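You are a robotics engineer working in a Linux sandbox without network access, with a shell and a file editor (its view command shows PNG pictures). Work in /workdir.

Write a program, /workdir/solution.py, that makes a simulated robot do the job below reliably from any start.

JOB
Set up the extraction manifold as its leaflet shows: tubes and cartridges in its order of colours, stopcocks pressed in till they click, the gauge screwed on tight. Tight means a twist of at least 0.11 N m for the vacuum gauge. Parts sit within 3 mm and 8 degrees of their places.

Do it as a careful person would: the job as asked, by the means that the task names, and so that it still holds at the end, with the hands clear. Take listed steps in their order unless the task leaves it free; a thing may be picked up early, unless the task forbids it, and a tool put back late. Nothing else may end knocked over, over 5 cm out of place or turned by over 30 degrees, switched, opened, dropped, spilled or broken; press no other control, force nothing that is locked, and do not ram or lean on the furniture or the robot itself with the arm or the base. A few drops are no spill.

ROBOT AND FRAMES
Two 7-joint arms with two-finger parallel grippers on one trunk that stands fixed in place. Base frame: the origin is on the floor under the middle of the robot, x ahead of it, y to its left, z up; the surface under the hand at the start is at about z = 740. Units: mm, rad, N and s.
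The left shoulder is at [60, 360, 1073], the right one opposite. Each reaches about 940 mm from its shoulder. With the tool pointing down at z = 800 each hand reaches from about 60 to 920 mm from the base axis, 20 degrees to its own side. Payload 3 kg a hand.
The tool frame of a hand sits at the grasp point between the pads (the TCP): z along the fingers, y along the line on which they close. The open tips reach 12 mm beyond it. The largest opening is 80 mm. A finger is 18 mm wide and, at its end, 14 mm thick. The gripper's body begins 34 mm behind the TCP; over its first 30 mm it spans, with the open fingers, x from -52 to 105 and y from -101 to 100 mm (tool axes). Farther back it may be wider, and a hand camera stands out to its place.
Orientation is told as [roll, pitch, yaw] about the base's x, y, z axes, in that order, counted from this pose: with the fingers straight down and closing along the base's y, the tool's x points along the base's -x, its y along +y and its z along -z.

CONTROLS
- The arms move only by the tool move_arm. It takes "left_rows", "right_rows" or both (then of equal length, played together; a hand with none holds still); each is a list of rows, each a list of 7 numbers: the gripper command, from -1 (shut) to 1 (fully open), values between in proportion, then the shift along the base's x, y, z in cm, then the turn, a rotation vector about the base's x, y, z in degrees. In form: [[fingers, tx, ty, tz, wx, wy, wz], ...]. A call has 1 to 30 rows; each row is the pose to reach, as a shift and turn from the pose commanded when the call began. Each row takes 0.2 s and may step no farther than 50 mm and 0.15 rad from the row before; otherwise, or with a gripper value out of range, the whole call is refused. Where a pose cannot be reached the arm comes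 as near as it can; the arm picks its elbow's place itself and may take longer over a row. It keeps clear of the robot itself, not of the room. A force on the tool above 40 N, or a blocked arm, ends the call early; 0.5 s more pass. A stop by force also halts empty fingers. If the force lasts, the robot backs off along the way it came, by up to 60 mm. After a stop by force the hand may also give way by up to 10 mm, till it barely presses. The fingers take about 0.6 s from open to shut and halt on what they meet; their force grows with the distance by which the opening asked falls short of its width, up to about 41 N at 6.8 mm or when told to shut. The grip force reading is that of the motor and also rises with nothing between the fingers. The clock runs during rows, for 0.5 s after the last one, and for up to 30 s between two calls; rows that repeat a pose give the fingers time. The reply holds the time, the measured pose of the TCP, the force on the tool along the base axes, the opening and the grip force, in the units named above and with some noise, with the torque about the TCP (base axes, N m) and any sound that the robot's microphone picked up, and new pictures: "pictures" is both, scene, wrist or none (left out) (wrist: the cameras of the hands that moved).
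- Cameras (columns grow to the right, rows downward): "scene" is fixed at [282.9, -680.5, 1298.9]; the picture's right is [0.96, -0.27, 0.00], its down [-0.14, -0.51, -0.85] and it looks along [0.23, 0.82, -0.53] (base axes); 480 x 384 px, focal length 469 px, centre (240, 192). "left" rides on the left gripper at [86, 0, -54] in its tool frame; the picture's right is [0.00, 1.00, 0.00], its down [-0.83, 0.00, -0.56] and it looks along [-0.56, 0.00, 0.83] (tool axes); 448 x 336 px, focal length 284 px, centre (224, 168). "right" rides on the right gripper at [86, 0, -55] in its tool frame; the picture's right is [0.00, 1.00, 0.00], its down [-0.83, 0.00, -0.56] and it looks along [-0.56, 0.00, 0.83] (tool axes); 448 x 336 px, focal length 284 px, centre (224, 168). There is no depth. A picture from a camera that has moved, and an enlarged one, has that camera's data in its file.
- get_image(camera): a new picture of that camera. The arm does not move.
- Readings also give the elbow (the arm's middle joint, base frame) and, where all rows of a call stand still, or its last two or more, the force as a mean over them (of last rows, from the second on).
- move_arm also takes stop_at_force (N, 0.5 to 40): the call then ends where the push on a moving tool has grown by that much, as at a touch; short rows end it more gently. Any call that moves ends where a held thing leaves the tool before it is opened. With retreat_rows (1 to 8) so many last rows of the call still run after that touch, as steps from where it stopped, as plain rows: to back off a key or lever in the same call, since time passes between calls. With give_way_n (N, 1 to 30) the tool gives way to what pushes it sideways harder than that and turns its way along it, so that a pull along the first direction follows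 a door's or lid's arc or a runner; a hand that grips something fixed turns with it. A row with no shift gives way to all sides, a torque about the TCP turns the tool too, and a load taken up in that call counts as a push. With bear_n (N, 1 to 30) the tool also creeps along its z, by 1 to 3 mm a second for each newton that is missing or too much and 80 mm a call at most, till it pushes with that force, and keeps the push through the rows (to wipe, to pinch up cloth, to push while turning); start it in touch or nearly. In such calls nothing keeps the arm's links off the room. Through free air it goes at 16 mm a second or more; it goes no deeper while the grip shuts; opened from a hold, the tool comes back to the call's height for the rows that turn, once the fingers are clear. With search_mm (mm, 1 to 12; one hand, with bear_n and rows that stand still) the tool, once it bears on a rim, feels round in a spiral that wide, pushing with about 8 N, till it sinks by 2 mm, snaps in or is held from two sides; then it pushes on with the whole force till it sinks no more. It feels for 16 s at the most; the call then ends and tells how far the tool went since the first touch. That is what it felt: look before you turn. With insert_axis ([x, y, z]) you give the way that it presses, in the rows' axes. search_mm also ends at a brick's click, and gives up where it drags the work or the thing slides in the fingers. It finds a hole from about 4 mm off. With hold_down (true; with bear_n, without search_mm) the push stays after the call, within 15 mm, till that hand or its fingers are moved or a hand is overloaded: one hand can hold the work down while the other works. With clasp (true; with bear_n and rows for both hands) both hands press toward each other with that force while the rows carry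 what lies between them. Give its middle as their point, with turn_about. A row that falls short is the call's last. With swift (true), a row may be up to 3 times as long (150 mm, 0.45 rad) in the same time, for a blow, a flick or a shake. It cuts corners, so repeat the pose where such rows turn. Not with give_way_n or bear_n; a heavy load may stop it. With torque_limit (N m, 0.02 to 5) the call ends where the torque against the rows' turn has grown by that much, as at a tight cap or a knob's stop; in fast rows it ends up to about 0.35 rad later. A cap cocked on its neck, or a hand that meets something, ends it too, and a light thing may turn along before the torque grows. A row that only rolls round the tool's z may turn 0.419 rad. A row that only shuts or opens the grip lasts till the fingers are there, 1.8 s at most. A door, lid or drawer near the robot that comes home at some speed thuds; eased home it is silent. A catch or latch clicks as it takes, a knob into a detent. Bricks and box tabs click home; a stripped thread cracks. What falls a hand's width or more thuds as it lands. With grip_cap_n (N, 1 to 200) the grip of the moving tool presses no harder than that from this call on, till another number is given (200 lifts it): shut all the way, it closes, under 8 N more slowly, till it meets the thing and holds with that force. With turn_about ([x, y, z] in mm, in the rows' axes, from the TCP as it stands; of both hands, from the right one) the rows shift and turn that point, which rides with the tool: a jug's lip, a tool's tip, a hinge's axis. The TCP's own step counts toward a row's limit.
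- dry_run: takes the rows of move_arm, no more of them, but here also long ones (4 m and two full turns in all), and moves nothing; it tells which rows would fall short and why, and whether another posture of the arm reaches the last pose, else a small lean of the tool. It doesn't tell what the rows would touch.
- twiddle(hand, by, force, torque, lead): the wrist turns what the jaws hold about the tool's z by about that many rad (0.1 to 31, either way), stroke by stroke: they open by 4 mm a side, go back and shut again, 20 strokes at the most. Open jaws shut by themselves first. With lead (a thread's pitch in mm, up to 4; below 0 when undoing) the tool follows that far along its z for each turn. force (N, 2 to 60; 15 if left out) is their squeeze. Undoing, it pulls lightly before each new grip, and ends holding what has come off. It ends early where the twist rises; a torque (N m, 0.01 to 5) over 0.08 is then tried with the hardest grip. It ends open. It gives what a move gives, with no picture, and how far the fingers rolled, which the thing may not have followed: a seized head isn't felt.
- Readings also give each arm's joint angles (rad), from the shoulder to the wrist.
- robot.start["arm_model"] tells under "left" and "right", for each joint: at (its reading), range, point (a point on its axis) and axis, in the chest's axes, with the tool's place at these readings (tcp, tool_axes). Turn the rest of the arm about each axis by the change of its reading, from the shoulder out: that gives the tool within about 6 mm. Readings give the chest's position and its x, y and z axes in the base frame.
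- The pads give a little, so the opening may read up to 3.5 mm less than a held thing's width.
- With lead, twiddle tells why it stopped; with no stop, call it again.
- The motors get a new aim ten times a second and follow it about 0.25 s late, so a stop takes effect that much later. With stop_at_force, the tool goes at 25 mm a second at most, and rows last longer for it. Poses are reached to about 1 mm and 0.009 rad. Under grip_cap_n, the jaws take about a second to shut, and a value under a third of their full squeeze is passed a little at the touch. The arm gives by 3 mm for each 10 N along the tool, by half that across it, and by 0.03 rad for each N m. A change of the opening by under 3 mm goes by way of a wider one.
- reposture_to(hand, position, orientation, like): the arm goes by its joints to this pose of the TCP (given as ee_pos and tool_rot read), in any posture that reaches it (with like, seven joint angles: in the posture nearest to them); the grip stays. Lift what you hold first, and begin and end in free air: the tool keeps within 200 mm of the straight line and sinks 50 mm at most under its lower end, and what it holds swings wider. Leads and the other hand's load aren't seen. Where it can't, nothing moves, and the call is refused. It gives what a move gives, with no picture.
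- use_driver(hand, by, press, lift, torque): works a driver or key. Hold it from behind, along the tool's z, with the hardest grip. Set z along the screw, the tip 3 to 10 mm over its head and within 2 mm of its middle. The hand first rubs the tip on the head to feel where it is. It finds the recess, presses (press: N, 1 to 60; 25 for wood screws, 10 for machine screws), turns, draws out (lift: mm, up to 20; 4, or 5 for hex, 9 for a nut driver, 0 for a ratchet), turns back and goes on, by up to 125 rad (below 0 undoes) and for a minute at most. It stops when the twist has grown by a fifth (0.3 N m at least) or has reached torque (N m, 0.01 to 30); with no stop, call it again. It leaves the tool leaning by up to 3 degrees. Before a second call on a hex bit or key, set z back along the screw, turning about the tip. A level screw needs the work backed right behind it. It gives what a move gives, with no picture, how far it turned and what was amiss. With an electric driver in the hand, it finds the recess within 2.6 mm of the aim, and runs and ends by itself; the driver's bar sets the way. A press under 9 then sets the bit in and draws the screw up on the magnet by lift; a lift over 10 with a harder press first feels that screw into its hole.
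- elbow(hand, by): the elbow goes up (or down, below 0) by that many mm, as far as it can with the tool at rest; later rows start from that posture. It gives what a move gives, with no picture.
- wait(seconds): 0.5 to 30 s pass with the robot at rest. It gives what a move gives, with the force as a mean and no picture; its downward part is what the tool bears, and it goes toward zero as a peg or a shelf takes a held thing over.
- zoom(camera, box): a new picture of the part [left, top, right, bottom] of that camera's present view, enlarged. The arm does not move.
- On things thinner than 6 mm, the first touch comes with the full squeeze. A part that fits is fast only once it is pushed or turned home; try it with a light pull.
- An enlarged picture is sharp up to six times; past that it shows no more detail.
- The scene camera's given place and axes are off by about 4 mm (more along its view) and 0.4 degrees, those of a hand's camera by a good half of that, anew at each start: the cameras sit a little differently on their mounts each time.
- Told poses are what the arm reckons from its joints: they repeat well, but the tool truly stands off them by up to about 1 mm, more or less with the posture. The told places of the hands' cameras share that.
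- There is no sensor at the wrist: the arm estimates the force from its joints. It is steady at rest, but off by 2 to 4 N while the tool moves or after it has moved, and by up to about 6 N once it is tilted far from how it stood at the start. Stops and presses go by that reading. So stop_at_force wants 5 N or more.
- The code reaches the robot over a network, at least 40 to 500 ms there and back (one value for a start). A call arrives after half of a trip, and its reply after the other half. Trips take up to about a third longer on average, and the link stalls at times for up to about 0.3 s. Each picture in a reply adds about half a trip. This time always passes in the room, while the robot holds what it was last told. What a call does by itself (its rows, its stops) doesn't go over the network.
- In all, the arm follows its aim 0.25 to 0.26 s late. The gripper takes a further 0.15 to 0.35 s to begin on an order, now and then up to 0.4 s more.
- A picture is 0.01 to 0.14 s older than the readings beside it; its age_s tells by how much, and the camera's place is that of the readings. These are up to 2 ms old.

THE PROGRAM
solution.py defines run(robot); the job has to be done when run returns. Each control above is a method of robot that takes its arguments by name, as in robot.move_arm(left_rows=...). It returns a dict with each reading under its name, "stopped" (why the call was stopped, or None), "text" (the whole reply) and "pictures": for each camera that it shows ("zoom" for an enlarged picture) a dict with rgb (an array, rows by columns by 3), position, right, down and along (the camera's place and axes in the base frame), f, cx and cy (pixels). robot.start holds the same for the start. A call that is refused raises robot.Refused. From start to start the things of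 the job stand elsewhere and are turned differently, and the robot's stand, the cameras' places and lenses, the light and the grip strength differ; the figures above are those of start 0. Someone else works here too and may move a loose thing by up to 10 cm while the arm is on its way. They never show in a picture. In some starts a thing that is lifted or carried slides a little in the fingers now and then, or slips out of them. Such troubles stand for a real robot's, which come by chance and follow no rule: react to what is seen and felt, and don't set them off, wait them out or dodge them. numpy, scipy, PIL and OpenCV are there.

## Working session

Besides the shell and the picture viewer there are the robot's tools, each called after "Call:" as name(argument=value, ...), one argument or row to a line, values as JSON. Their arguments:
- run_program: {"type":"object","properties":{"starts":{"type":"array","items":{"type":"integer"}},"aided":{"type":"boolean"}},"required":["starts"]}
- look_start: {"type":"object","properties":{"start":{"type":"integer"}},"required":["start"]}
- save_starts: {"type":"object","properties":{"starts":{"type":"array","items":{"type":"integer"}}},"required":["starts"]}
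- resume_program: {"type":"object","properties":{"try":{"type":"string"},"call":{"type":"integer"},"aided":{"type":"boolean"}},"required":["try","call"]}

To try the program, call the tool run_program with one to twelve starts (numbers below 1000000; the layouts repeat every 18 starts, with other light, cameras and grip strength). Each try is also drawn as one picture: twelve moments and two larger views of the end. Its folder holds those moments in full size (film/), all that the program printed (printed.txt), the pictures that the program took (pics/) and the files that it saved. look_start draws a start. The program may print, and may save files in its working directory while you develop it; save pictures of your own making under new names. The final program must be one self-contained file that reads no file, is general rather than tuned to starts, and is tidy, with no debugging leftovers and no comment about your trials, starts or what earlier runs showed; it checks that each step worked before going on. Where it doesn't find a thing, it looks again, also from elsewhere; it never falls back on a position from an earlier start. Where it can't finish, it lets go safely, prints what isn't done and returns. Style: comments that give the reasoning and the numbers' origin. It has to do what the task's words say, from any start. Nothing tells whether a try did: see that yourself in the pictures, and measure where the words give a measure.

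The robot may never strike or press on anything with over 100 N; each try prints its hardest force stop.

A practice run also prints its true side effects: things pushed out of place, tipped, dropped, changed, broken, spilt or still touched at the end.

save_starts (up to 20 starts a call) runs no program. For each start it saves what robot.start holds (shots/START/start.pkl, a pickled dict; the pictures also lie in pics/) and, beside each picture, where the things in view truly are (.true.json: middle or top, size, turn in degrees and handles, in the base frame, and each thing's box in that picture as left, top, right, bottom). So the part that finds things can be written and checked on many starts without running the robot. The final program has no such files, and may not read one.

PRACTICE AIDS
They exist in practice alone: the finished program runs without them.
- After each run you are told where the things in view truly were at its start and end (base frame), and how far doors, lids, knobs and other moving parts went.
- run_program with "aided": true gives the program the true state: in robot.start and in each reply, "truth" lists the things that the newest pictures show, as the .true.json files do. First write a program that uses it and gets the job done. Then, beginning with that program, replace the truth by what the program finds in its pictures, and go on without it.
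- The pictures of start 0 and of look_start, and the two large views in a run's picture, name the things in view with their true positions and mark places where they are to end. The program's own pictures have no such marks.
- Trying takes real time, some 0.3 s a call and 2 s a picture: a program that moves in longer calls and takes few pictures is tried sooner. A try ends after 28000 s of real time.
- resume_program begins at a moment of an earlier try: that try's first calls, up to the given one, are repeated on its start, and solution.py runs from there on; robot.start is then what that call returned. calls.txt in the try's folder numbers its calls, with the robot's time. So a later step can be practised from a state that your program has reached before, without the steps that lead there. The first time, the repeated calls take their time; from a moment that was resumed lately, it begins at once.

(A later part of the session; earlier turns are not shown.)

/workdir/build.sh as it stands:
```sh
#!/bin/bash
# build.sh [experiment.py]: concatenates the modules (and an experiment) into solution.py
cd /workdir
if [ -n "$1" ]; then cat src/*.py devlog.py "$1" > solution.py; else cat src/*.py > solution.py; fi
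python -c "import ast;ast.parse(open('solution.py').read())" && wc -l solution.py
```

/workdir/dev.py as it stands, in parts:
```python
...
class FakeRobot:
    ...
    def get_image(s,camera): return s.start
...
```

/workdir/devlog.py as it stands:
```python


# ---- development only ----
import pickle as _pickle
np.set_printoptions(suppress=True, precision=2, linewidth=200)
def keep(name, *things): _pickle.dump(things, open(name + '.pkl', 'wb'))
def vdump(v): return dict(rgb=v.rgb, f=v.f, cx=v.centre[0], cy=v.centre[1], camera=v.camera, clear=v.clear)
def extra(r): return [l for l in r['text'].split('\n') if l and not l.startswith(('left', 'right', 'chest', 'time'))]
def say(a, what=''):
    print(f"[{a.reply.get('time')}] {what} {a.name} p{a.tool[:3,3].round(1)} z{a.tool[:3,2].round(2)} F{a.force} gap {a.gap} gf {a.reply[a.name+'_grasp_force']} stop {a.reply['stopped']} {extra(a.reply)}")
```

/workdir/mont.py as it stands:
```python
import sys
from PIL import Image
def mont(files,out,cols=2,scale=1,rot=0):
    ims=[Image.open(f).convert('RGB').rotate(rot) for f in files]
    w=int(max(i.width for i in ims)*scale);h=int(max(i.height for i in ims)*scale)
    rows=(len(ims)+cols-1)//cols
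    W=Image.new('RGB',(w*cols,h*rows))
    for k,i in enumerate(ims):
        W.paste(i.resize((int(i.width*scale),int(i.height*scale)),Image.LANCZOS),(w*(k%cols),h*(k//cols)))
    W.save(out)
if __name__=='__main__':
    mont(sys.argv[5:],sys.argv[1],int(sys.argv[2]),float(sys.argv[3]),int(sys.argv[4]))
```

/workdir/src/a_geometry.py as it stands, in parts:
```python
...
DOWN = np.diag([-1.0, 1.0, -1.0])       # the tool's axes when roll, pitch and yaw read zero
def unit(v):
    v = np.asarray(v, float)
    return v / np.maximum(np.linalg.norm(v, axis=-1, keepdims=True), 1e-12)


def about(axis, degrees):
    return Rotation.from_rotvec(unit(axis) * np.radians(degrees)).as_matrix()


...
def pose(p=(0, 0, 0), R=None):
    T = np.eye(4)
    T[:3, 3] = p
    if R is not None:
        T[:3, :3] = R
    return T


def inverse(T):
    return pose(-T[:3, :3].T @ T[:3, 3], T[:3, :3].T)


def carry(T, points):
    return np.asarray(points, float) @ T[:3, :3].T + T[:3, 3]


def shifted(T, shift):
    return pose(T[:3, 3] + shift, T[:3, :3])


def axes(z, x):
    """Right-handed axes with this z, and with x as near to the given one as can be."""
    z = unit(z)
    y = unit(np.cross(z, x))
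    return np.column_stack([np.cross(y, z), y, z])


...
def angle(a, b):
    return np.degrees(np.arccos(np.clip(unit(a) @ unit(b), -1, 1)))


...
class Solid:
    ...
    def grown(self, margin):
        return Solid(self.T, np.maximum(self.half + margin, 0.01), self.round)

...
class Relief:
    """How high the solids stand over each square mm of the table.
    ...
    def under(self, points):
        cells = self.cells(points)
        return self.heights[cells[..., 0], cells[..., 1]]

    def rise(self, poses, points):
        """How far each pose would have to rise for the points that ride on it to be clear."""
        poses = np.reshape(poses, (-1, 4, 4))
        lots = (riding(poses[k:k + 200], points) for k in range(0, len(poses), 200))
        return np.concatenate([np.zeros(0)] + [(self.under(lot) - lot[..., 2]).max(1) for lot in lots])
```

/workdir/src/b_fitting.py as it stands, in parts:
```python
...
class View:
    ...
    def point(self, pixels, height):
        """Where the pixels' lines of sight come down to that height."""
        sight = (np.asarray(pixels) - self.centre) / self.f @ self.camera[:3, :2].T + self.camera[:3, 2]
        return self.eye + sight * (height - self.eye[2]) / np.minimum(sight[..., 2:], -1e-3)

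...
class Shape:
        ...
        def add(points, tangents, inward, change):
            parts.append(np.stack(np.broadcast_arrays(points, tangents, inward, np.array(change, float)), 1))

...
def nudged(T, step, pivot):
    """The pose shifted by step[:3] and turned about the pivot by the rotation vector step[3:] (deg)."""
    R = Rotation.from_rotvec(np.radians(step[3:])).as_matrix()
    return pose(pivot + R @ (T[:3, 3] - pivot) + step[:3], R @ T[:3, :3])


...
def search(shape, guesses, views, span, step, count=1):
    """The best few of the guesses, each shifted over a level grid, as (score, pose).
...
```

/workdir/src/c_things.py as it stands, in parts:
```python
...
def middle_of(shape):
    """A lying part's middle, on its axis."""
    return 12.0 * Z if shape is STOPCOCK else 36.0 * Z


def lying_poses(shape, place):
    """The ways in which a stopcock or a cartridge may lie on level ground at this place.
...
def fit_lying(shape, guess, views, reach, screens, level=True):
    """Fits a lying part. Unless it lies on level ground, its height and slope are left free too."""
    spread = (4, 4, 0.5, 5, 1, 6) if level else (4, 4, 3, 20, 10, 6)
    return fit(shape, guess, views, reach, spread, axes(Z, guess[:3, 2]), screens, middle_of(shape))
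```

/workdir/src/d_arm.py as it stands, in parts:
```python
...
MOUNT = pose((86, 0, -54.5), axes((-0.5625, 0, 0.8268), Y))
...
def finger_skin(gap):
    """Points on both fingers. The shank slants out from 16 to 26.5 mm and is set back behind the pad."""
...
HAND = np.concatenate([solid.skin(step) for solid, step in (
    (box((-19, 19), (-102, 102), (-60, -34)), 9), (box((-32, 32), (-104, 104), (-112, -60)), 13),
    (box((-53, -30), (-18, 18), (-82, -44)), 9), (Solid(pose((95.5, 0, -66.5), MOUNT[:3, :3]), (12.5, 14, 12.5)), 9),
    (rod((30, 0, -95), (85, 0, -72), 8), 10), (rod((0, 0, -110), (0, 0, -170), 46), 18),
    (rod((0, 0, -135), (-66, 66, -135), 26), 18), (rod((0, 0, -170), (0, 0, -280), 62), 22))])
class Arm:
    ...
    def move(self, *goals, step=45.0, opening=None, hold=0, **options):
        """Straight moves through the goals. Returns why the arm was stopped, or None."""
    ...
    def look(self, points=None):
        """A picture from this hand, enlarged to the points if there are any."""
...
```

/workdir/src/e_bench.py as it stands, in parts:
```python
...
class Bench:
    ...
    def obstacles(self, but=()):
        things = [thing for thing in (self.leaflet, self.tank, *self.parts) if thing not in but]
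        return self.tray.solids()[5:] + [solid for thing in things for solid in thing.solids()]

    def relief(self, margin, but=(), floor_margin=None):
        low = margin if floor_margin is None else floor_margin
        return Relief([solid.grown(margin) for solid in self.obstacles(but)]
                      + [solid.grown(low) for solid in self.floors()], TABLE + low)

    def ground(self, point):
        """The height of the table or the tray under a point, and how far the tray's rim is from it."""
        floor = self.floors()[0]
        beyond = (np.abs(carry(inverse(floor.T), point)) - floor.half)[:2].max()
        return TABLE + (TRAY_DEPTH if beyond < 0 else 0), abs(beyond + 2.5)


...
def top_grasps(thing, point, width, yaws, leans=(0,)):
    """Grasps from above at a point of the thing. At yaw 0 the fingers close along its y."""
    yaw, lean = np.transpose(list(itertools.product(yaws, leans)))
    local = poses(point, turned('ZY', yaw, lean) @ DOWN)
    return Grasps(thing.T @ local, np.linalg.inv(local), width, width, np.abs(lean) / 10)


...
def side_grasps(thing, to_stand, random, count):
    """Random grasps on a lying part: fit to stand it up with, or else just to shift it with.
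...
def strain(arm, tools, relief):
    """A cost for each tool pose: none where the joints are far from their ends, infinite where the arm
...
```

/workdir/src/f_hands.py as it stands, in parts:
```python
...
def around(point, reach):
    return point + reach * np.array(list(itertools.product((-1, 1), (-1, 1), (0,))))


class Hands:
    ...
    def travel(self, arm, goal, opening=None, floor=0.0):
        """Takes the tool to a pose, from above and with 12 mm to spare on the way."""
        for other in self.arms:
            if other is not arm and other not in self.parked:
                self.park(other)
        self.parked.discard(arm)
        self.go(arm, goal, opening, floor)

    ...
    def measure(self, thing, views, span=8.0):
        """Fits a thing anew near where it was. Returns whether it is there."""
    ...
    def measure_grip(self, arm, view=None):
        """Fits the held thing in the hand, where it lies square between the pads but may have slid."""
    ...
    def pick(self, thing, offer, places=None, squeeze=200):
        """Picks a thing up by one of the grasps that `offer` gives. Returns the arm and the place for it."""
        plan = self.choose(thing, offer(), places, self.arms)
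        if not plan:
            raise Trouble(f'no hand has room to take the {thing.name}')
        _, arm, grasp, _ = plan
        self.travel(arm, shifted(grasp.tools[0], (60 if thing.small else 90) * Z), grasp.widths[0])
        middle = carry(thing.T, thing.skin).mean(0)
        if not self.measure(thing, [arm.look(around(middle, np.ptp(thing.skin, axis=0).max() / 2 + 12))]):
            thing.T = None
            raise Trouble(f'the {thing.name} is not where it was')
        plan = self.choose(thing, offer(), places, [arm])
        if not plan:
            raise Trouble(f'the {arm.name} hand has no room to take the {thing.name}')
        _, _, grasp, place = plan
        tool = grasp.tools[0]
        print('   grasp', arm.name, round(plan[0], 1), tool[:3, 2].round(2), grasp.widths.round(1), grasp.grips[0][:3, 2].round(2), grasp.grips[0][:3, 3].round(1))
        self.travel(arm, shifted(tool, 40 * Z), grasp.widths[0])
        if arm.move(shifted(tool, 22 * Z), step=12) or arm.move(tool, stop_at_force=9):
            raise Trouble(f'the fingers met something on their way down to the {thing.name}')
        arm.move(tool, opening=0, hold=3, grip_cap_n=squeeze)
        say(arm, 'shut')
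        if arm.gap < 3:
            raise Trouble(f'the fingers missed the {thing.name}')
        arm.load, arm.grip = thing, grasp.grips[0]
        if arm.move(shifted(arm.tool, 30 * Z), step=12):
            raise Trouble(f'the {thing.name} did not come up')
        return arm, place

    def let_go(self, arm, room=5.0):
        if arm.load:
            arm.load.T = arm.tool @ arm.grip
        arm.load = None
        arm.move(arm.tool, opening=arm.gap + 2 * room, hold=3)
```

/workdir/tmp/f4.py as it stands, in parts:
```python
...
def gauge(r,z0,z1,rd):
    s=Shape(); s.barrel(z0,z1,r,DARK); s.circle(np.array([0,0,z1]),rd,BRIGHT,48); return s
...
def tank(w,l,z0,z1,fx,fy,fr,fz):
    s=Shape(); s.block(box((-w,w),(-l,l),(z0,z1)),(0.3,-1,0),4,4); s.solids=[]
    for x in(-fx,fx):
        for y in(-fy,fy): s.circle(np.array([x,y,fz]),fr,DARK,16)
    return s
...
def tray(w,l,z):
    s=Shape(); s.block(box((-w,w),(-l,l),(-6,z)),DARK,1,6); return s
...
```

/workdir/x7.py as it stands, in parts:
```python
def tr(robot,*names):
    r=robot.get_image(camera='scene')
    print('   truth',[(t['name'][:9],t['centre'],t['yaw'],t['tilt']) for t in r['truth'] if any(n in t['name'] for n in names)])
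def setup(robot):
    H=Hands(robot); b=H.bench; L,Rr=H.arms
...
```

```bash
cd /workdir && head -12 runs/013_start2/printed.txt | cut -c1-200; ls runs/013_start2/pics | grep png | tr '\n' ' '; tail -3 runs/013_start2/calls.txt; python mont.py tmp/m.png 3 0.9 0 $(ls runs/013_start2/pics/*zoom.png | tail -9)
```

```text
[-1.68  2.15  2.79]
[-2.53 -1.9   3.26]
[180.  176.5 169.5]
   measured lid 0.92 [0.9 0.2 0. ] [-0.  0. -0.]
   measured tank 0.44 [ 1.3  0.  -0.7] [ 0.1 -0.   0. ]
   measured tank 0.35 [-0.7  0.1 -0.8] [-0.  -0.  -0.1]
   measured lid 0.74 [-0.7 -0.3  1.3] [-0.  -0.1 -0. ]
   grasp left 1.5 [ 0. -0. -1.] [24.] [-0.  0. -1.] [-0.  0. 34.]
[152.2] shut left p[513.6 346.8 781.9] z[ 0.  0. -1.] F[-0.2 -0.4  0. ] gap 13.9 gf 30.9 stop None []
   in hand lid 0.75 [-0.7 -0.  -0.4] [-0.1 -0.6  0. ]
[157.6] over left p[541.8 108.2 919.1] z[-0.01 -0.   -1.  ] F[-0.2 -2.1 -3.9] gap 13.9 gf 31.2 stop None []
[159.1] lid down left p[542.1 107.8 907.8] z[-0.  0. -1.] F[-0.7  0.4 -1. ] gap 13.9 gf 31.4 stop stopped in row 1 (left hand): the force on the tool changed by as much as was asked; the commanded pos
099_scene.png 100_left.png 101_right.png 103_left.png 105_right.png 109_left.png 110_left.png 112_left.png 114_zoom.png 123_zoom.png 128_left.png 129_scene.png 131_zoom.png 134_zoom.png 141_zoom.png 145_zoom.png 146_left.png 157_zoom.png 158_scene.png 128 196.5 s move_arm
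129 196.6 s zoom
130 196.6 s get_image
```

View /workdir/tmp/m.png

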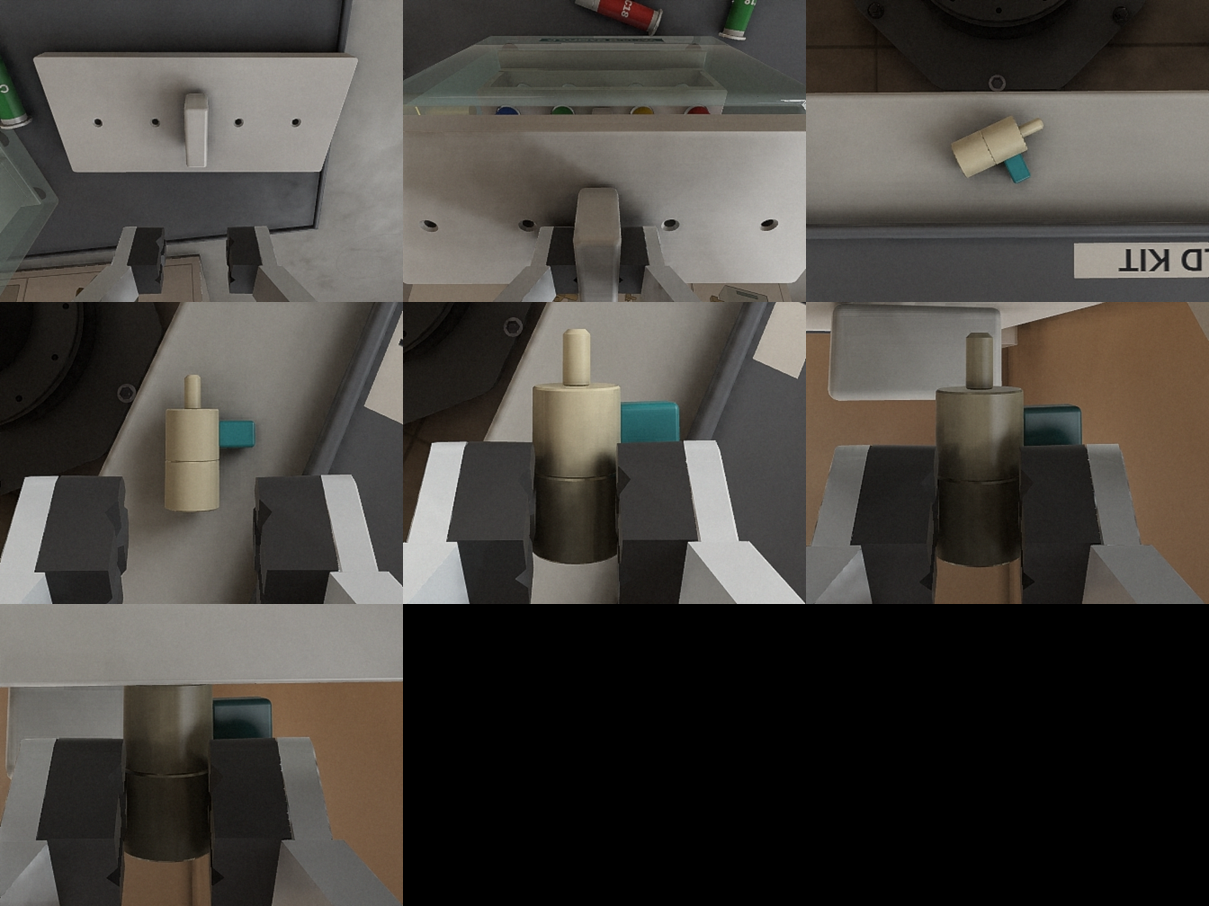

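```bash
cd /workdir
python - <<'E'
s=open('devlog.py').read()
s=s.replace("""stop {a.reply['stopped']} {extra(a.reply)}")""","""M{a.reply[a.name+'_moment']} {[l[:110] for l in extra(a.reply)]}")""")
s+='''def tr(robot,*names):
    r=robot.get_image(camera='scene')
    print('   truth',[(t['name'][:9],t['centre'],t['yaw'],t['tilt']) for t in r['truth'] if any(n in t['name'] for n in names)])
'''
open('devlog.py','w').write(s)
E
sed -n 119,130p runs/013_start2/calls.txt
cat > x8.py <<'E'
def run(robot):
    L=Arm(robot,'left'); L.opening=0; port=np.array([541.45,176.71,890.81]); T0=L.tool.copy()
    for a in (4,8,14,20,30):
        st=L.move(nudged(T0,np.r_[0,0,0,0,0,-a],port),hold=2,stop_at_force=20); say(L,f'turn{a}'); tr(robot,'stopc','lid')
    T1=L.tool.copy()
    for z in (1,2,3,5,8,12):
        st=L.move(shifted(T1,z*Z),hold=2,stop_at_force=20); say(L,f'up{z}'); tr(robot,'stopc','lid')
E
./build.sh x8.py
```

```text
119 186.3 s get_image
120 187.2 s move_arm
121 188.4 s move_arm
122 189.6 s move_arm
123 190.7 s move_arm
124 191.9 s move_arm
125 193.0 s move_arm
126 194.2 s move_arm
127 195.3 s move_arm
128 196.5 s move_arm
129 196.6 s zoom
130 196.6 s get_image
1171 solution.py
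```

Call:
resume_program(
  try="013_start2",
  call=128,
  aided=true,
)

```text
start 2: the program ran to its end; ended at 211 s after 23 calls; force stops 0; side effects: spe cock0 is still touched; picture: runs/014_start2/film.png
truly, at the start (base frame, mm): tube carrier middle [460.0, 338.0, 802.0], turned -90.0 degrees; manifold lid middle [585.0, 338.0, 767.0], turned -90.0 degrees; collection tube middle [610.0, -174.0, 796.0], turned -90.0 degrees; extraction cartridge middle [479.0, 115.0, 755.0], turned 156.0 degrees; collection tube middle [610.0, -90.0, 796.0], turned -90.0 degrees; extraction cartridge middle [356.0, -124.0, 757.0], turned -152.0 degrees; collection tube middle [610.0, -216.0, 796.0], turned -90.0 degrees; extraction cartridge middle [462.0, 217.0, 755.0], turned 84.0 degrees; collection tube middle [610.0, -132.0, 796.0], turned -90.0 degrees; extraction cartridge middle [626.0, 1.0, 755.0], turned -22.0 degrees; stopcock middle [319.0, 15.0, 746.0], turned 24.0 degrees; stopcock middle [627.0, 73.0, 752.0], turned -125.0 degrees; stopcock middle [443.0, -293.0, 746.0], turned -169.0 degrees; stopcock middle [364.0, -204.0, 752.0], turned -11.0 degrees; vacuum gauge middle [335.0, 186.0, 756.0], turned 13.0 degrees; manifold tank middle [550.0, 79.0, 812.0], turned -90.0 degrees
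truly, at the end (base frame, mm): tube carrier middle [540.0, 108.0, 813.0], turned -90.0 degrees; manifold lid middle [540.0, 107.0, 901.0], turned -91.0 degrees; collection tube middle [540.0, 178.0, 811.0], turned -90.0 degrees; extraction cartridge middle [474.0, 116.0, 755.0], turned 160.0 degrees; collection tube middle [540.0, 138.0, 811.0], turned -90.0 degrees; extraction cartridge middle [359.0, -122.0, 756.0], turned -150.0 degrees; collection tube middle [540.0, 80.0, 811.0], turned -90.0 degrees; extraction cartridge middle [459.0, 220.0, 755.0], turned 82.0 degrees; collection tube middle [540.0, 40.0, 811.0], turned -90.0 degrees; extraction cartridge middle [629.0, 0.0, 755.0], turned -22.0 degrees; stopcock middle [546.0, 175.0, 911.0], turned 76.0 degrees; stopcock middle [627.0, 73.0, 752.0], turned -125.0 degrees; stopcock middle [443.0, -293.0, 746.0], turned -169.0 degrees; stopcock middle [364.0, -204.0, 752.0], turned -11.0 degrees; vacuum gauge middle [335.0, 186.0, 756.0], turned 13.0 degrees; manifold tank middle [540.0, 79.0, 812.0], turned -90.0 degrees
0.12] ['heard: pop']
   truth [('manifold ', [540.0, 107.0, 893.0], -91.0, 0), ('stopcock', [546.0, 174.0, 899.0], 76.0, 1), ('stopcock', [627.0, 73.0, 752.0], -125.0, 90), ('stopcock', [443.0, -293.0, 746.0], -169.0, 90), ('stopcock', [364.0, -204.0, 752.0], -11.0, 90)]
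[204.1] up1 left p[544.2 187.4 912.5] z[-0.17 -0.68 -0.71] F[-2.1  4.3 -0.2] gap 12.7 gf 30.8 M[-0.1, 0.23, -0.06] ['heard: snap']
   truth [('manifold ', [540.0, 107.0, 894.0], -91.0, 0), ('stopcock', [546.0, 175.0, 900.0], 76.0, 1), ('stopcock', [627.0, 73.0, 752.0], -125.0, 90), ('stopcock', [443.0, -293.0, 746.0], -169.0, 90), ('stopcock', [364.0, -204.0, 752.0], -11.0, 90)]
[205.4] up2 left p[544.2 187.5 913.4] z[-0.17 -0.68 -0.71] F[-3.3  3.5 -0.8] gap 12.7 gf 31.3 M[-0.07, 0.18, 0.08] []
   truth [('manifold ', [540.0, 107.0, 895.0], -91.0, 1), ('stopcock', [546.0, 175.0, 901.0], 76.0, 1), ('stopcock', [627.0, 73.0, 752.0], -125.0, 90), ('stopcock', [443.0, -293.0, 746.0], -169.0, 90), ('stopcock', [364.0, -204.0, 752.0], -11.0, 90)]
[206.8] up3 left p[544.4 187.5 914.4] z[-0.17 -0.68 -0.71] F[-5.4  5.6 -2.9] gap 12.7 gf 31.1 M[-0.16, 0.08, 0.19] []
   truth [('manifold ', [540.0, 107.0, 895.0], -91.0, 1), ('stopcock', [546.0, 175.0, 902.0], 76.0, 1), ('stopcock', [627.0, 73.0, 752.0], -125.0, 90), ('stopcock', [443.0, -293.0, 746.0], -169.0, 90), ('stopcock', [364.0, -204.0, 752.0], -11.0, 90)]
[208.0] up5 left p[544.2 186.7 917.1] z[-0.17 -0.68 -0.71] F[-2.8  3.3 -3.9] gap 12.9 gf 31.4 M[-0.12, 0.04, 0.18] []
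   truth [('manifold ', [540.0, 107.0, 897.0], -91.0, 2), ('stopcock', [546.0, 174.0, 904.0], 76.0, 2), ('stopcock', [627.0, 73.0, 752.0], -125.0, 90), ('stopcock', [443.0, -293.0, 746.0], -169.0, 90), ('stopcock', [364.0, -204.0, 752.0], -11.0, 90)]
[209.3] up8 left p[544.6 186.2 919.9] z[-0.17 -0.68 -0.71] F[-3.9  2.8 -4.1] gap 12.9 gf 31.2 M[-0.18, 0.03, 0.17] []
   truth [('manifold ', [540.0, 106.0, 898.0], -91.0, 3), ('stopcock', [546.0, 174.0, 907.0], 76.0, 3), ('stopcock', [627.0, 73.0, 752.0], -125.0, 90), ('stopcock', [443.0, -293.0, 746.0], -169.0, 90), ('stopcock', [364.0, -204.0, 752.0], -11.0, 90)]
[210.5] up12 left p[544.1 187.  923.6] z[-0.17 -0.68 -0.71] F[-1.6  0.1 -5.4] gap 12.9 gf 30.8 M[-0.18, 0.07, 0.12] []
   truth [('manifold ', [540.0, 107.0, 901.0], -91.0, 4), ('stopcock', [546.0, 175.0, 911.0], 76.0, 4), ('stopcock', [627.0, 73.0, 752.0], -125.0, 90), ('stopcock', [443.0, -293.0, 746.0], -169.0, 90), ('stopcock', [364.0, -204.0, 752.0], -11.0, 90)]
```

```bash
cd /workdir && cat runs/014_start2/printed.txt | sed "s/, ('stopcock', \[627.*//" | cut -c1-260
```

```text
[197.7] turn4 left p[538.9 187.1 911.6] z[ 0.15 -0.7  -0.7 ] F[-3.   1.8  2.9] gap 12.5 gf 31.0 M[-0.19, -0.06, 0.14] ['heard: pop']
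   truth [('manifold ', [541.0, 107.0, 893.0], -90.0, 0), ('stopcock', [546.0, 175.0, 899.0], 88.0, 3)
[199.0] turn8 left p[539.9 187.9 911.8] z[ 0.1  -0.7  -0.71] F[-4.5  1.4  2.5] gap 12.5 gf 30.5 M[-0.26, 0.02, 0.02] ['heard: snap']
   truth [('manifold ', [541.0, 107.0, 893.0], -90.0, 0), ('stopcock', [546.0, 175.0, 899.0], 85.0, 2)
[200.2] turn14 left p[540.7 188.9 911.7] z[ 0.03 -0.71 -0.71] F[-4.4  2.5  2.1] gap 12.6 gf 30.8 M[-0.27, -0.01, 0.22] []
   truth [('manifold ', [540.0, 107.0, 893.0], -91.0, 0), ('stopcock', [546.0, 176.0, 899.0], 84.0, 1)
[201.4] turn20 left p[542.  188.3 911.5] z[-0.05 -0.71 -0.7 ] F[-3.5  2.   3.3] gap 12.9 gf 31.4 M[-0.05, 0.22, 0.03] []
   truth [('manifold ', [540.0, 107.0, 893.0], -91.0, 0), ('stopcock', [546.0, 176.0, 899.0], 84.0, 1)
[202.9] turn30 left p[544.3 187.3 911.8] z[-0.17 -0.68 -0.71] F[-3.2  3.   0.1] gap 12.7 gf 30.5 M[-0.15, 0.06, 0.12] ['heard: pop']
   truth [('manifold ', [540.0, 107.0, 893.0], -91.0, 0), ('stopcock', [546.0, 174.0, 899.0], 76.0, 1)
[204.1] up1 left p[544.2 187.4 912.5] z[-0.17 -0.68 -0.71] F[-2.1  4.3 -0.2] gap 12.7 gf 30.8 M[-0.1, 0.23, -0.06] ['heard: snap']
   truth [('manifold ', [540.0, 107.0, 894.0], -91.0, 0), ('stopcock', [546.0, 175.0, 900.0], 76.0, 1)
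[205.4] up2 left p[544.2 187.5 913.4] z[-0.17 -0.68 -0.71] F[-3.3  3.5 -0.8] gap 12.7 gf 31.3 M[-0.07, 0.18, 0.08] []
   truth [('manifold ', [540.0, 107.0, 895.0], -91.0, 1), ('stopcock', [546.0, 175.0, 901.0], 76.0, 1)
[206.8] up3 left p[544.4 187.5 914.4] z[-0.17 -0.68 -0.71] F[-5.4  5.6 -2.9] gap 12.7 gf 31.1 M[-0.16, 0.08, 0.19] []
   truth [('manifold ', [540.0, 107.0, 895.0], -91.0, 1), ('stopcock', [546.0, 175.0, 902.0], 76.0, 1)
[208.0] up5 left p[544.2 186.7 917.1] z[-0.17 -0.68 -0.71] F[-2.8  3.3 -3.9] gap 12.9 gf 31.4 M[-0.12, 0.04, 0.18] []
   truth [('manifold ', [540.0, 107.0, 897.0], -91.0, 2), ('stopcock', [546.0, 174.0, 904.0], 76.0, 2)
[209.3] up8 left p[544.6 186.2 919.9] z[-0.17 -0.68 -0.71] F[-3.9  2.8 -4.1] gap 12.9 gf 31.2 M[-0.18, 0.03, 0.17] []
   truth [('manifold ', [540.0, 106.0, 898.0], -91.0, 3), ('stopcock', [546.0, 174.0, 907.0], 76.0, 3)
[210.5] up12 left p[544.1 187.  923.6] z[-0.17 -0.68 -0.71] F[-1.6  0.1 -5.4] gap 12.9 gf 30.8 M[-0.18, 0.07, 0.12] []
   truth [('manifold ', [540.0, 107.0, 901.0], -91.0, 4), ('stopcock', [546.0, 175.0, 911.0], 76.0, 4)
```

```bash
cd /workdir
cat > x9.py <<'E'
def restore(robot):
    H=Hands(robot); b=H.bench; L,Rr=H.arms
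    b.tray.T=pose((550,108,746)); b.tank.T=pose((540.3,108,746)); b.lid.T=pose((541.45,107.7,873.3))
    b.leaflet.T=pose((694,108,740),about(Z,-1.7)); b.gauge.T=pose((338,186,743))
    L.mount=shifted(MOUNT,(-1.68,2.15,2.79)); Rr.mount=shifted(MOUNT,(-2.53,-1.9,3.26)); L.white=Rr.white=np.array([180,176.5,169.5]); H.parked.add(Rr)
    return H,b,L,Rr
def locate(H,arm,thing,p):
    H.travel(arm,pose(np.r_[p,746+260],axes(-Z,Y))@inverse(MOUNT),80)
    v=arm.look(around(np.r_[p,750],55)); g=H.bench.ground(np.r_[p,750])[0]
    hits=search(thing.shape,lying_poses(thing.shape,np.r_[p,g]),[v],14,2)
    thing.T=hits[0][1]; H.measure(thing,[v])
def run(robot):
    H,b,L,Rr=restore(robot); s=b.stopcocks[0]
    L.opening=0; H.let_go(L,3); say(L,'released'); tr(robot,'stopc')
    L.move(shifted(L.tool,45*Z),step=15); say(L,'up'); tr(robot,'stopc')
    s.T=b.lid.T@pose((0,69,17.5+1))
    place=b.lid.T@pose((0,29,17.5),about(Z,180))
    arm,_=H.pick(s,lambda:top_grasps(s,(0,0,24),14,(90,270)),np.array([place])); say(arm,'lifted'); H.measure_grip(arm)
    H.travel(arm,shifted(place,20*Z)@inverse(arm.grip)); H.measure_grip(arm)
    arm.move(shifted(place,11*Z)@inverse(arm.grip),step=8); say(arm,'over')
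    for z in (6,3,2,1,0.5,0,-.5,-1,-2):
        st=arm.move(shifted(place,z*Z)@inverse(arm.grip),hold=2,stop_at_force=12); say(arm,f'z{z}'); print('      at',(arm.tool@arm.grip-place)[:3,3])
        if st or 'snap' in arm.reply['text']: break
    H.let_go(arm,3); arm.move(shifted(arm.tool,45*Z),step=15); H.measure(s,[arm.look(around(place[:3,3]+10*Z,25))]); tr(robot,'stopc')
    c=b.cartridges[2]; locate(H,L,c,(459,221))
    seats=np.array([s.T@pose((0,0,25),about(Z,a)) for a in range(0,360,15)])
    arm,place=H.pick(c,lambda:side_grasps(c,True,np.random.default_rng(1),1500),seats)
    arm.move(shifted(arm.tool,40*Z)); H.measure_grip(arm)
    H.travel(arm,shifted(place,20*Z)@inverse(arm.grip)); say(arm,'hover'); print(place[:3,3]); H.measure_grip(arm); arm.look()
    arm.move(shifted(place,11*Z)@inverse(arm.grip),step=8); say(arm,'over')
    for z in (8,6,4,2,1,0,-1,-2,-3):
        st=arm.move(shifted(place,z*Z)@inverse(arm.grip),hold=2,stop_at_force=10); say(arm,f'z{z}'); print('      at',(arm.tool@arm.grip-place)[:3,3])
        if st or 'snap' in arm.reply['text']: break
    arm.look(around(place[:3,3]+10*Z,35)); tr(robot,'cartr')
    H.let_go(arm,3); arm.move(shifted(arm.tool,-25*unit(arm.tool[:3,2]*(1,1,0))),step=10); tr(robot,'cartr'); arm.look()
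E
./build.sh x9.py
```

```text
1199 solution.py
```

Call:
resume_program(
  try="013_start2",
  call=123,
  aided=true,
)

```text
start 2: the program crashed; ended at 239 s after 34 calls; force stops 0; side effects: none; picture: runs/015_start2/film.png
truly, at the start (base frame, mm): tube carrier middle [460.0, 338.0, 802.0], turned -90.0 degrees; manifold lid middle [585.0, 338.0, 767.0], turned -90.0 degrees; collection tube middle [610.0, -174.0, 796.0], turned -90.0 degrees; extraction cartridge middle [479.0, 115.0, 755.0], turned 156.0 degrees; collection tube middle [610.0, -90.0, 796.0], turned -90.0 degrees; extraction cartridge middle [356.0, -124.0, 757.0], turned -152.0 degrees; collection tube middle [610.0, -216.0, 796.0], turned -90.0 degrees; extraction cartridge middle [462.0, 217.0, 755.0], turned 84.0 degrees; collection tube middle [610.0, -132.0, 796.0], turned -90.0 degrees; extraction cartridge middle [626.0, 1.0, 755.0], turned -22.0 degrees; stopcock middle [319.0, 15.0, 746.0], turned 24.0 degrees; stopcock middle [627.0, 73.0, 752.0], turned -125.0 degrees; stopcock middle [443.0, -293.0, 746.0], turned -169.0 degrees; stopcock middle [364.0, -204.0, 752.0], turned -11.0 degrees; vacuum gauge middle [335.0, 186.0, 756.0], turned 13.0 degrees; manifold tank middle [550.0, 79.0, 812.0], turned -90.0 degrees
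truly, at the end (base frame, mm): tube carrier middle [540.0, 108.0, 813.0], turned -90.0 degrees; manifold lid middle [541.0, 108.0, 893.0], turned -90.0 degrees; collection tube middle [540.0, 178.0, 811.0], turned -90.0 degrees; extraction cartridge middle [474.0, 116.0, 755.0], turned 160.0 degrees; collection tube middle [540.0, 138.0, 811.0], turned -90.0 degrees; extraction cartridge middle [359.0, -122.0, 756.0], turned -150.0 degrees; collection tube middle [540.0, 80.0, 811.0], turned -90.0 degrees; extraction cartridge middle [459.0, 221.0, 755.0], turned 82.0 degrees; collection tube middle [540.0, 40.0, 811.0], turned -90.0 degrees; extraction cartridge middle [629.0, 0.0, 755.0], turned -22.0 degrees; stopcock middle [536.0, 137.0, 899.0], turned -90.0 degrees; stopcock middle [627.0, 73.0, 752.0], turned -125.0 degrees; stopcock middle [443.0, -293.0, 746.0], turned -169.0 degrees; stopcock middle [364.0, -204.0, 752.0], turned -11.0 degrees; vacuum gauge middle [335.0, 186.0, 756.0], turned 13.0 degrees; manifold tank middle [540.0, 79.0, 812.0], turned -90.0 degrees
 lifted left p[541.2 175.9 944.9] z[-0.   -0.01 -1.  ] F[-1.4  0.3 -4. ] gap 13.4 gf 31.2 M[0.02, 0.06, -0.27] []
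   in hand stopcock 0.65 [ 1.4  0.  -0.2] [ 0.1 -2.  -1. ]
   in hand stopcock 0.57 [-0.1  0.  -0. ] [0.1 0.2 0.1]
[218.7] over left p[541.6 137.  925.5] z[-0.    0.03 -1.  ] F[-1.1 -0.6  1.4] gap 13.4 gf 31.2 M[0.02, 0.05, 0.01] []
[219.9] z6 left p[541.4 137.2 922.1] z[-0.    0.03 -1.  ] F[-0.8 -2.  -0.8] gap 13.4 gf 31.0 M[0.08, 0.04, -0.04] []
      at [-0.   -0.13  7.11]
[221.0] z3 left p[540.6 137.8 917. ] z[-0.01  0.03 -1.  ] F[-1.5 -0.6 -0.6] gap 13.4 gf 31.3 M[-0.03, -0.13, -0.03] []
      at [-0.88  0.59  2.01]
[222.2] z2 left p[541.9 137.8 917. ] z[-0.    0.03 -1.  ] F[-2.1 -1.6 -1.6] gap 13.4 gf 30.9 M[0.16, -0.15, -0.04] []
      at [0.47 0.42 2.01]
[223.3] z1 left p[541.6 137.  915.8] z[-0.    0.03 -1.  ] F[-2.8 -0.3 -1.6] gap 13.4 gf 31.0 M[0.16, -0.12, -0.03] []
      at [ 0.17 -0.38  0.81]
[224.5] z0.5 left p[541.6 136.9 915.8] z[-0.01  0.04 -1.  ] F[-2.9 -0.4  0. ] gap 13.4 gf 31.3 M[0.08, -0.25, -0.07] []
      at [ 0.07 -0.27  0.81]
[225.7] z0 left p[541.6 137.1 915.5] z[-0.    0.03 -1.  ] F[-2.4 -0.8  1.6] gap 13.4 gf 31.7 M[0.09, -0.09, -0.1] []
      at [ 0.15 -0.28  0.51]
[226.8] z-0.5 left p[541.3 137.6 915.4] z[-0.    0.03 -1.  ] F[-1.3 -1.9  0.6] gap 13.4 gf 31.0 M[0.01, -0.08, -0.08] []
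      at [-0.15  0.17  0.41]
[228.0] z-1 left p[541.  137.7 914.6] z[ 0.    0.04 -1.  ] F[-1.9 -0.4  4.6] gap 13.4 gf 31.0 M[0.0, 0.03, -0.08] ['heard: snap']
      at [-0.33  0.49 -0.39]
   measured stopcock 0.58 [-0.4  0.1  0. ] [0.  0.  0.8]
   truth [('stopcock', [536.0, 137.0, 899.0], -90.0, 0), ('stopcock', [627.0, 73.0, 752.0], -125.0, 90), ('stopcock', [443.0, -293.0, 746.0], -169.0, 90), ('stopcock', [364.0, -204.0, 752.0], -11.0, 90)]
   measured green cartridge 0.68 [-1.2 -1.5 -0.3] [-0.1  0.1  3.1]
Traceback (most recent call last):
  File "solution.py", line 1191, in run
    arm,place=H.pick(c,lambda:side_grasps(c,True,np.random.default_rng(1),1500),seats)
              ~~~~~~^^^^^^^^^^^^^^^^^^^^^^^^^^^^^^^^^^^^^^^^^^^^^^^^^^^^^^^^^^^^^^^^^^
  File "solution.py", line 1122, in pick
    raise Trouble(f'no hand has room to take the {thing.name}')
<run_path>.Trouble: no hand has room to take the green cartridge
```

```bash
cd /workdir && cat runs/015_start2/printed.txt | sed "s/, ('stopcock', \[627.*//" | cut -c1-220;  python mont.py tmp/m.png 4 0.7 0 $(ls runs/015_start2/pics/*{zoom,left}.png | sort | tail -12)
```

```text
[192.7] released left p[538.5 187.1 915.9] z[ 0.19 -0.69 -0.7 ] F[-1.  -0.5 -1.2] gap 18.3 gf 0.0 M[-0.17, 0.07, -0.05] []
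   truth [('stopcock', [546.0, 176.0, 900.0], 92.0, 0)
[194.1] up left p[537.9 187.  960.5] z[ 0.19 -0.69 -0.7 ] F[-2.2  0.5 -3.2] gap 18.3 gf 0.1 M[-0.38, -0.06, 0.0] []
   truth [('stopcock', [546.0, 176.0, 900.0], 92.0, 0)
   measured stopcock 0.57 [ 0.  -0.3 -0.1] [ 0.  -0.   2.4]
   grasp left 4.7 [ 0.  0. -1.] [24.] [-0. -0. -1.] [-0. -0. 24.]
[208.4] shut left p[541.4 175.8 915.8] z[-0.   -0.01 -1.  ] F[-2.2 -0.3 -1.7] gap 13.4 gf 30.5 M[0.11, -0.17, -0.07] []
[209.5] lifted left p[541.2 175.9 944.9] z[-0.   -0.01 -1.  ] F[-1.4  0.3 -4. ] gap 13.4 gf 31.2 M[0.02, 0.06, -0.27] []
   in hand stopcock 0.65 [ 1.4  0.  -0.2] [ 0.1 -2.  -1. ]
   in hand stopcock 0.57 [-0.1  0.  -0. ] [0.1 0.2 0.1]
[218.7] over left p[541.6 137.  925.5] z[-0.    0.03 -1.  ] F[-1.1 -0.6  1.4] gap 13.4 gf 31.2 M[0.02, 0.05, 0.01] []
[219.9] z6 left p[541.4 137.2 922.1] z[-0.    0.03 -1.  ] F[-0.8 -2.  -0.8] gap 13.4 gf 31.0 M[0.08, 0.04, -0.04] []
      at [-0.   -0.13  7.11]
[221.0] z3 left p[540.6 137.8 917. ] z[-0.01  0.03 -1.  ] F[-1.5 -0.6 -0.6] gap 13.4 gf 31.3 M[-0.03, -0.13, -0.03] []
      at [-0.88  0.59  2.01]
[222.2] z2 left p[541.9 137.8 917. ] z[-0.    0.03 -1.  ] F[-2.1 -1.6 -1.6] gap 13.4 gf 30.9 M[0.16, -0.15, -0.04] []
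      at [0.47 0.42 2.01]
[223.3] z1 left p[541.6 137.  915.8] z[-0.    0.03 -1.  ] F[-2.8 -0.3 -1.6] gap 13.4 gf 31.0 M[0.16, -0.12, -0.03] []
      at [ 0.17 -0.38  0.81]
[224.5] z0.5 left p[541.6 136.9 915.8] z[-0.01  0.04 -1.  ] F[-2.9 -0.4  0. ] gap 13.4 gf 31.3 M[0.08, -0.25, -0.07] []
      at [ 0.07 -0.27  0.81]
[225.7] z0 left p[541.6 137.1 915.5] z[-0.    0.03 -1.  ] F[-2.4 -0.8  1.6] gap 13.4 gf 31.7 M[0.09, -0.09, -0.1] []
      at [ 0.15 -0.28  0.51]
[226.8] z-0.5 left p[541.3 137.6 915.4] z[-0.    0.03 -1.  ] F[-1.3 -1.9  0.6] gap 13.4 gf 31.0 M[0.01, -0.08, -0.08] []
      at [-0.15  0.17  0.41]
[228.0] z-1 left p[541.  137.7 914.6] z[ 0.    0.04 -1.  ] F[-1.9 -0.4  4.6] gap 13.4 gf 31.0 M[0.0, 0.03, -0.08] ['heard: snap']
      at [-0.33  0.49 -0.39]
   measured stopcock 0.58 [-0.4  0.1  0. ] [0.  0.  0.8]
   truth [('stopcock', [536.0, 137.0, 899.0], -90.0, 0)
   measured green cartridge 0.68 [-1.2 -1.5 -0.3] [-0.1  0.1  3.1]
Traceback (most recent call last):
  File "solution.py", line 1191, in run
    arm,place=H.pick(c,lambda:side_grasps(c,True,np.random.default_rng(1),1500),seats)
              ~~~~~~^^^^^^^^^^^^^^^^^^^^^^^^^^^^^^^^^^^^^^^^^^^^^^^^^^^^^^^^^^^^^^^^^^
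  File "solution.py", line 1122, in pick
    raise Trouble(f'no hand has room to take the {thing.name}')
<run_path>.Trouble: no hand has room to take the green cartridge
```

View /workdir/tmp/m.png

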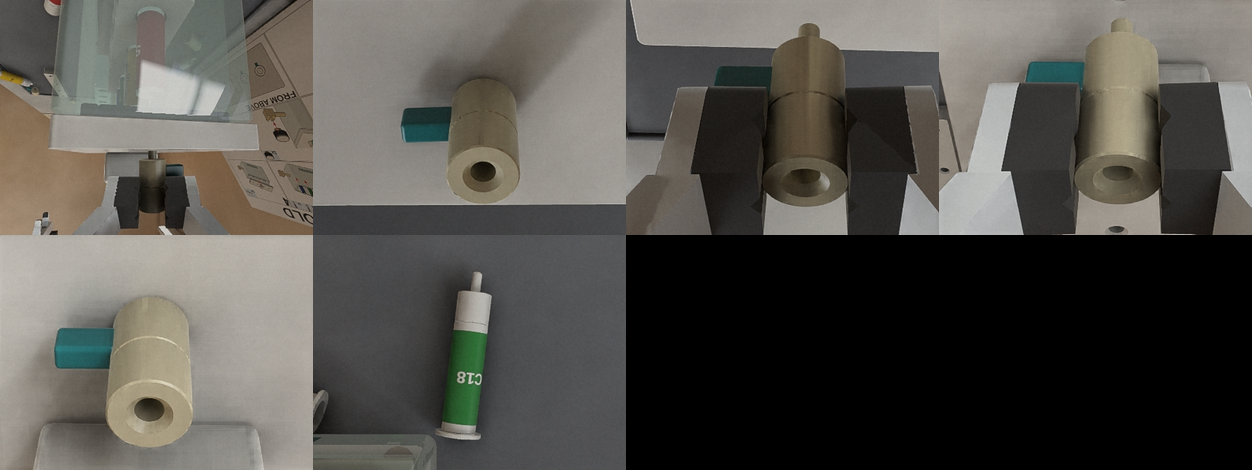

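```bash
cd /workdir
python - <<'E'
s=open('src/f_hands.py').read()
s=s.replace("""        arm.load, arm.grip = thing, grasp.grips[0]
""","""        squared = arm.gap < grasp.shut[0] + 3
        arm.load, arm.grip = thing, grasp.grips[0] if squared else inverse(arm.tool) @ thing.T
        thing.T = arm.tool @ arm.grip
""")
s+='''
    def locate(self, thing, view, point):
        """Fits a lying part in an enlarged picture that shows its colour at this point. Returns how well."""
        shape, screens = thing.shape, self.bench.obstacles([thing])
        height, rim = self.bench.ground(point)
        hits = search(shape, lying_poses(shape, np.r_[point[:2], height]), [view], 18, 2, 40)
        rivals = hits[:1] + [hit for hit in hits if angle(hit[1][:3, 2], hits[0][1][:3, 2]) > 40][:1]
        fits = [(score, *fit_lying(shape, T, [view], 3, screens, rim > 45)) for score, T in rivals]
        score, T, share = max(fits, key=lambda hit: hit[0] + hit[2])
        print('   located', thing.name, round(score, 2), round(share, 2))
        return T, share

    def clear_spots(self, thing):
        """Level places on the tray, or on the table right of it, with nothing within 55 mm."""
        bench = self.bench
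        grid = np.stack(np.meshgrid(np.arange(-155, 70, 20), np.arange(-470, 295, 20), [0]), -1).reshape(-1, 3)
        spots_ = carry(bench.tray.T, grid)
        spots_[:, 2], rims = np.transpose([bench.ground(spot) for spot in spots_])
        return spots_[(rims > 45) & (Relief([s.grown(55) for s in bench.obstacles([thing])], 0).under(spots_) == 0)]

    def shift(self, thing):
        """Lays a part down again where, and turned so that, a hand can take it and stand it up."""
        bench = self.bench
        arm, _ = self.pick(thing, lambda: side_grasps(thing, False, np.random.default_rng(2), 6000))
        middle, spots_ = carry(thing.T, middle_of(thing.shape)), self.clear_spots(thing)
        lowest = min(carry(thing.T, thing.skin)[:, 2].min(),
                     carry(thing.T @ inverse(arm.grip), finger_skin(arm.gap))[:, 2].min())
        drops = np.array([nudged(thing.T, np.r_[(spot - middle)[:2], spot[2] + 1 - lowest, 0, 0, yaw], middle)
                          for spot in spots_ for yaw in range(0, 360, 30)])
        later = side_grasps(thing, True, np.random.default_rng(1), 300)
        later = drops @ inverse(later.grips[later.costs.argmin()])
        tools, bare, wide = drops @ inverse(arm.grip), bench.relief(0, [thing]), bench.relief(15, [thing], 2)
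        free = np.flatnonzero((wide.rise(tools, HAND) < 0) & (wide.rise(later, HAND) < 0))
        costs = (strain(arm, tools[free], bare) + np.min([strain(a, later[free], bare) for a in self.arms], 0)
                 + np.linalg.norm(drops[free, :3, 3] - middle, axis=1) / 150)
        drop = drops[free[costs.argmin()]]
        print('   shift', len(spots_), len(free), costs.min().round(1), drop[:3, 3])
        tool = drop @ inverse(arm.grip)
        self.travel(arm, shifted(tool, 12 * Z))
        arm.move(tool, stop_at_force=8)
        self.let_go(arm)
        arm.move(shifted(arm.tool, 30 * Z), step=15)
        middle = carry(thing.T, middle_of(thing.shape))
        self.travel(arm, shifted(arm.tool, 60 * Z), 80)
        thing.T, share = self.locate(thing, arm.look(around(middle, 55)), middle)
'''
open('src/f_hands.py','w').write(s)
E
tail -2 runs/015_start2/calls.txt
cat > x10.py <<'E'
def restore(robot):
    H=Hands(robot); b=H.bench; L,Rr=H.arms
    b.tray.T=pose((550,108,746)); b.tank.T=pose((540.3,108,746)); b.lid.T=pose((541.45,107.7,873.3))
    b.leaflet.T=pose((694,108,740),about(Z,-1.7)); b.gauge.T=pose((338,186,743))
    L.mount=shifted(MOUNT,(-1.68,2.15,2.79)); Rr.mount=shifted(MOUNT,(-2.53,-1.9,3.26)); L.white=Rr.white=np.array([180,176.5,169.5]); H.parked.add(Rr)
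    return H,b,L,Rr
def run(robot):
    H,b,L,Rr=restore(robot); s=b.stopcocks[0]; s.T=pose((541.1,136.8,890.8),about(Z,180))
    c=b.cartridges[2]; p=np.array([459,221,750.]); c.T,_=H.locate(c,L.look(around(p,55)),p)
    b.cartridges[0].T=pose((500,126,754),axes((-.34,-.94,0),Z))@pose()
    b.cartridges[0].T=None
    H.shift(c)
    seats=np.array([s.T@pose((0,0,25),about(Z,a)) for a in range(0,360,15)])
    arm,place=H.pick(c,lambda:side_grasps(c,True,np.random.default_rng(1),1500),seats)
    arm.move(shifted(arm.tool,40*Z)); H.measure_grip(arm)
    H.travel(arm,shifted(place,20*Z)@inverse(arm.grip)); say(arm,'hover'); print(place[:3,3]); H.measure_grip(arm); arm.look()
    arm.move(shifted(place,11*Z)@inverse(arm.grip),step=8); say(arm,'over')
    for z in (7,4,2,1,0,-1,-2,-3):
        st=arm.move(shifted(place,z*Z)@inverse(arm.grip),hold=2,stop_at_force=10); say(arm,f'z{z}'); print('      at',(arm.tool@arm.grip-place)[:3,3])
        if st or 'snap' in arm.reply['text']: break
    arm.look(around(place[:3,3]+10*Z,35)); tr(robot,'cartr')
    H.let_go(arm,3); arm.move(shifted(arm.tool,-25*unit(arm.tool[:3,2]*(1,1,0))),step=10); tr(robot,'cartr'); arm.look()
    # gauge
    g=b.gauge; stud=b.tank.T@pose((0,-143,82))
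    arm,place=H.pick(g,lambda:top_grasps(g,(0,0,34),40,range(0,360,30)),np.array([stud@pose(R=about(Z,a)) for a in range(0,360,30)]))
    print(place); H.measure_grip(arm)
    tool=pose(place[:3,3]+34*Z,about(Z,90+20)@DOWN)
    H.travel(arm,shifted(tool,60*Z)); arm.look(); arm.move(shifted(tool,15*Z),step=15); arm.look()
E
./build.sh x10.py
```

```text
156 238.5 s move_arm
157 238.6 s zoom
1239 solution.py
```

```bash
cd /workdir && python - <<'E'
s=open('x10.py').read()
s=s.replace("""    b.cartridges[0].T=pose((500,126,754),axes((-.34,-.94,0),Z))@pose()
    b.cartridges[0].T=None
""","""    b.cartridges[0].T=pose((474,116,755),axes((.34,.94,.04),Z))@pose(-29.5*Z)
""")
open('x10.py','w').write(s)
E
./build.sh x10.py
```

```text
1238 solution.py
```

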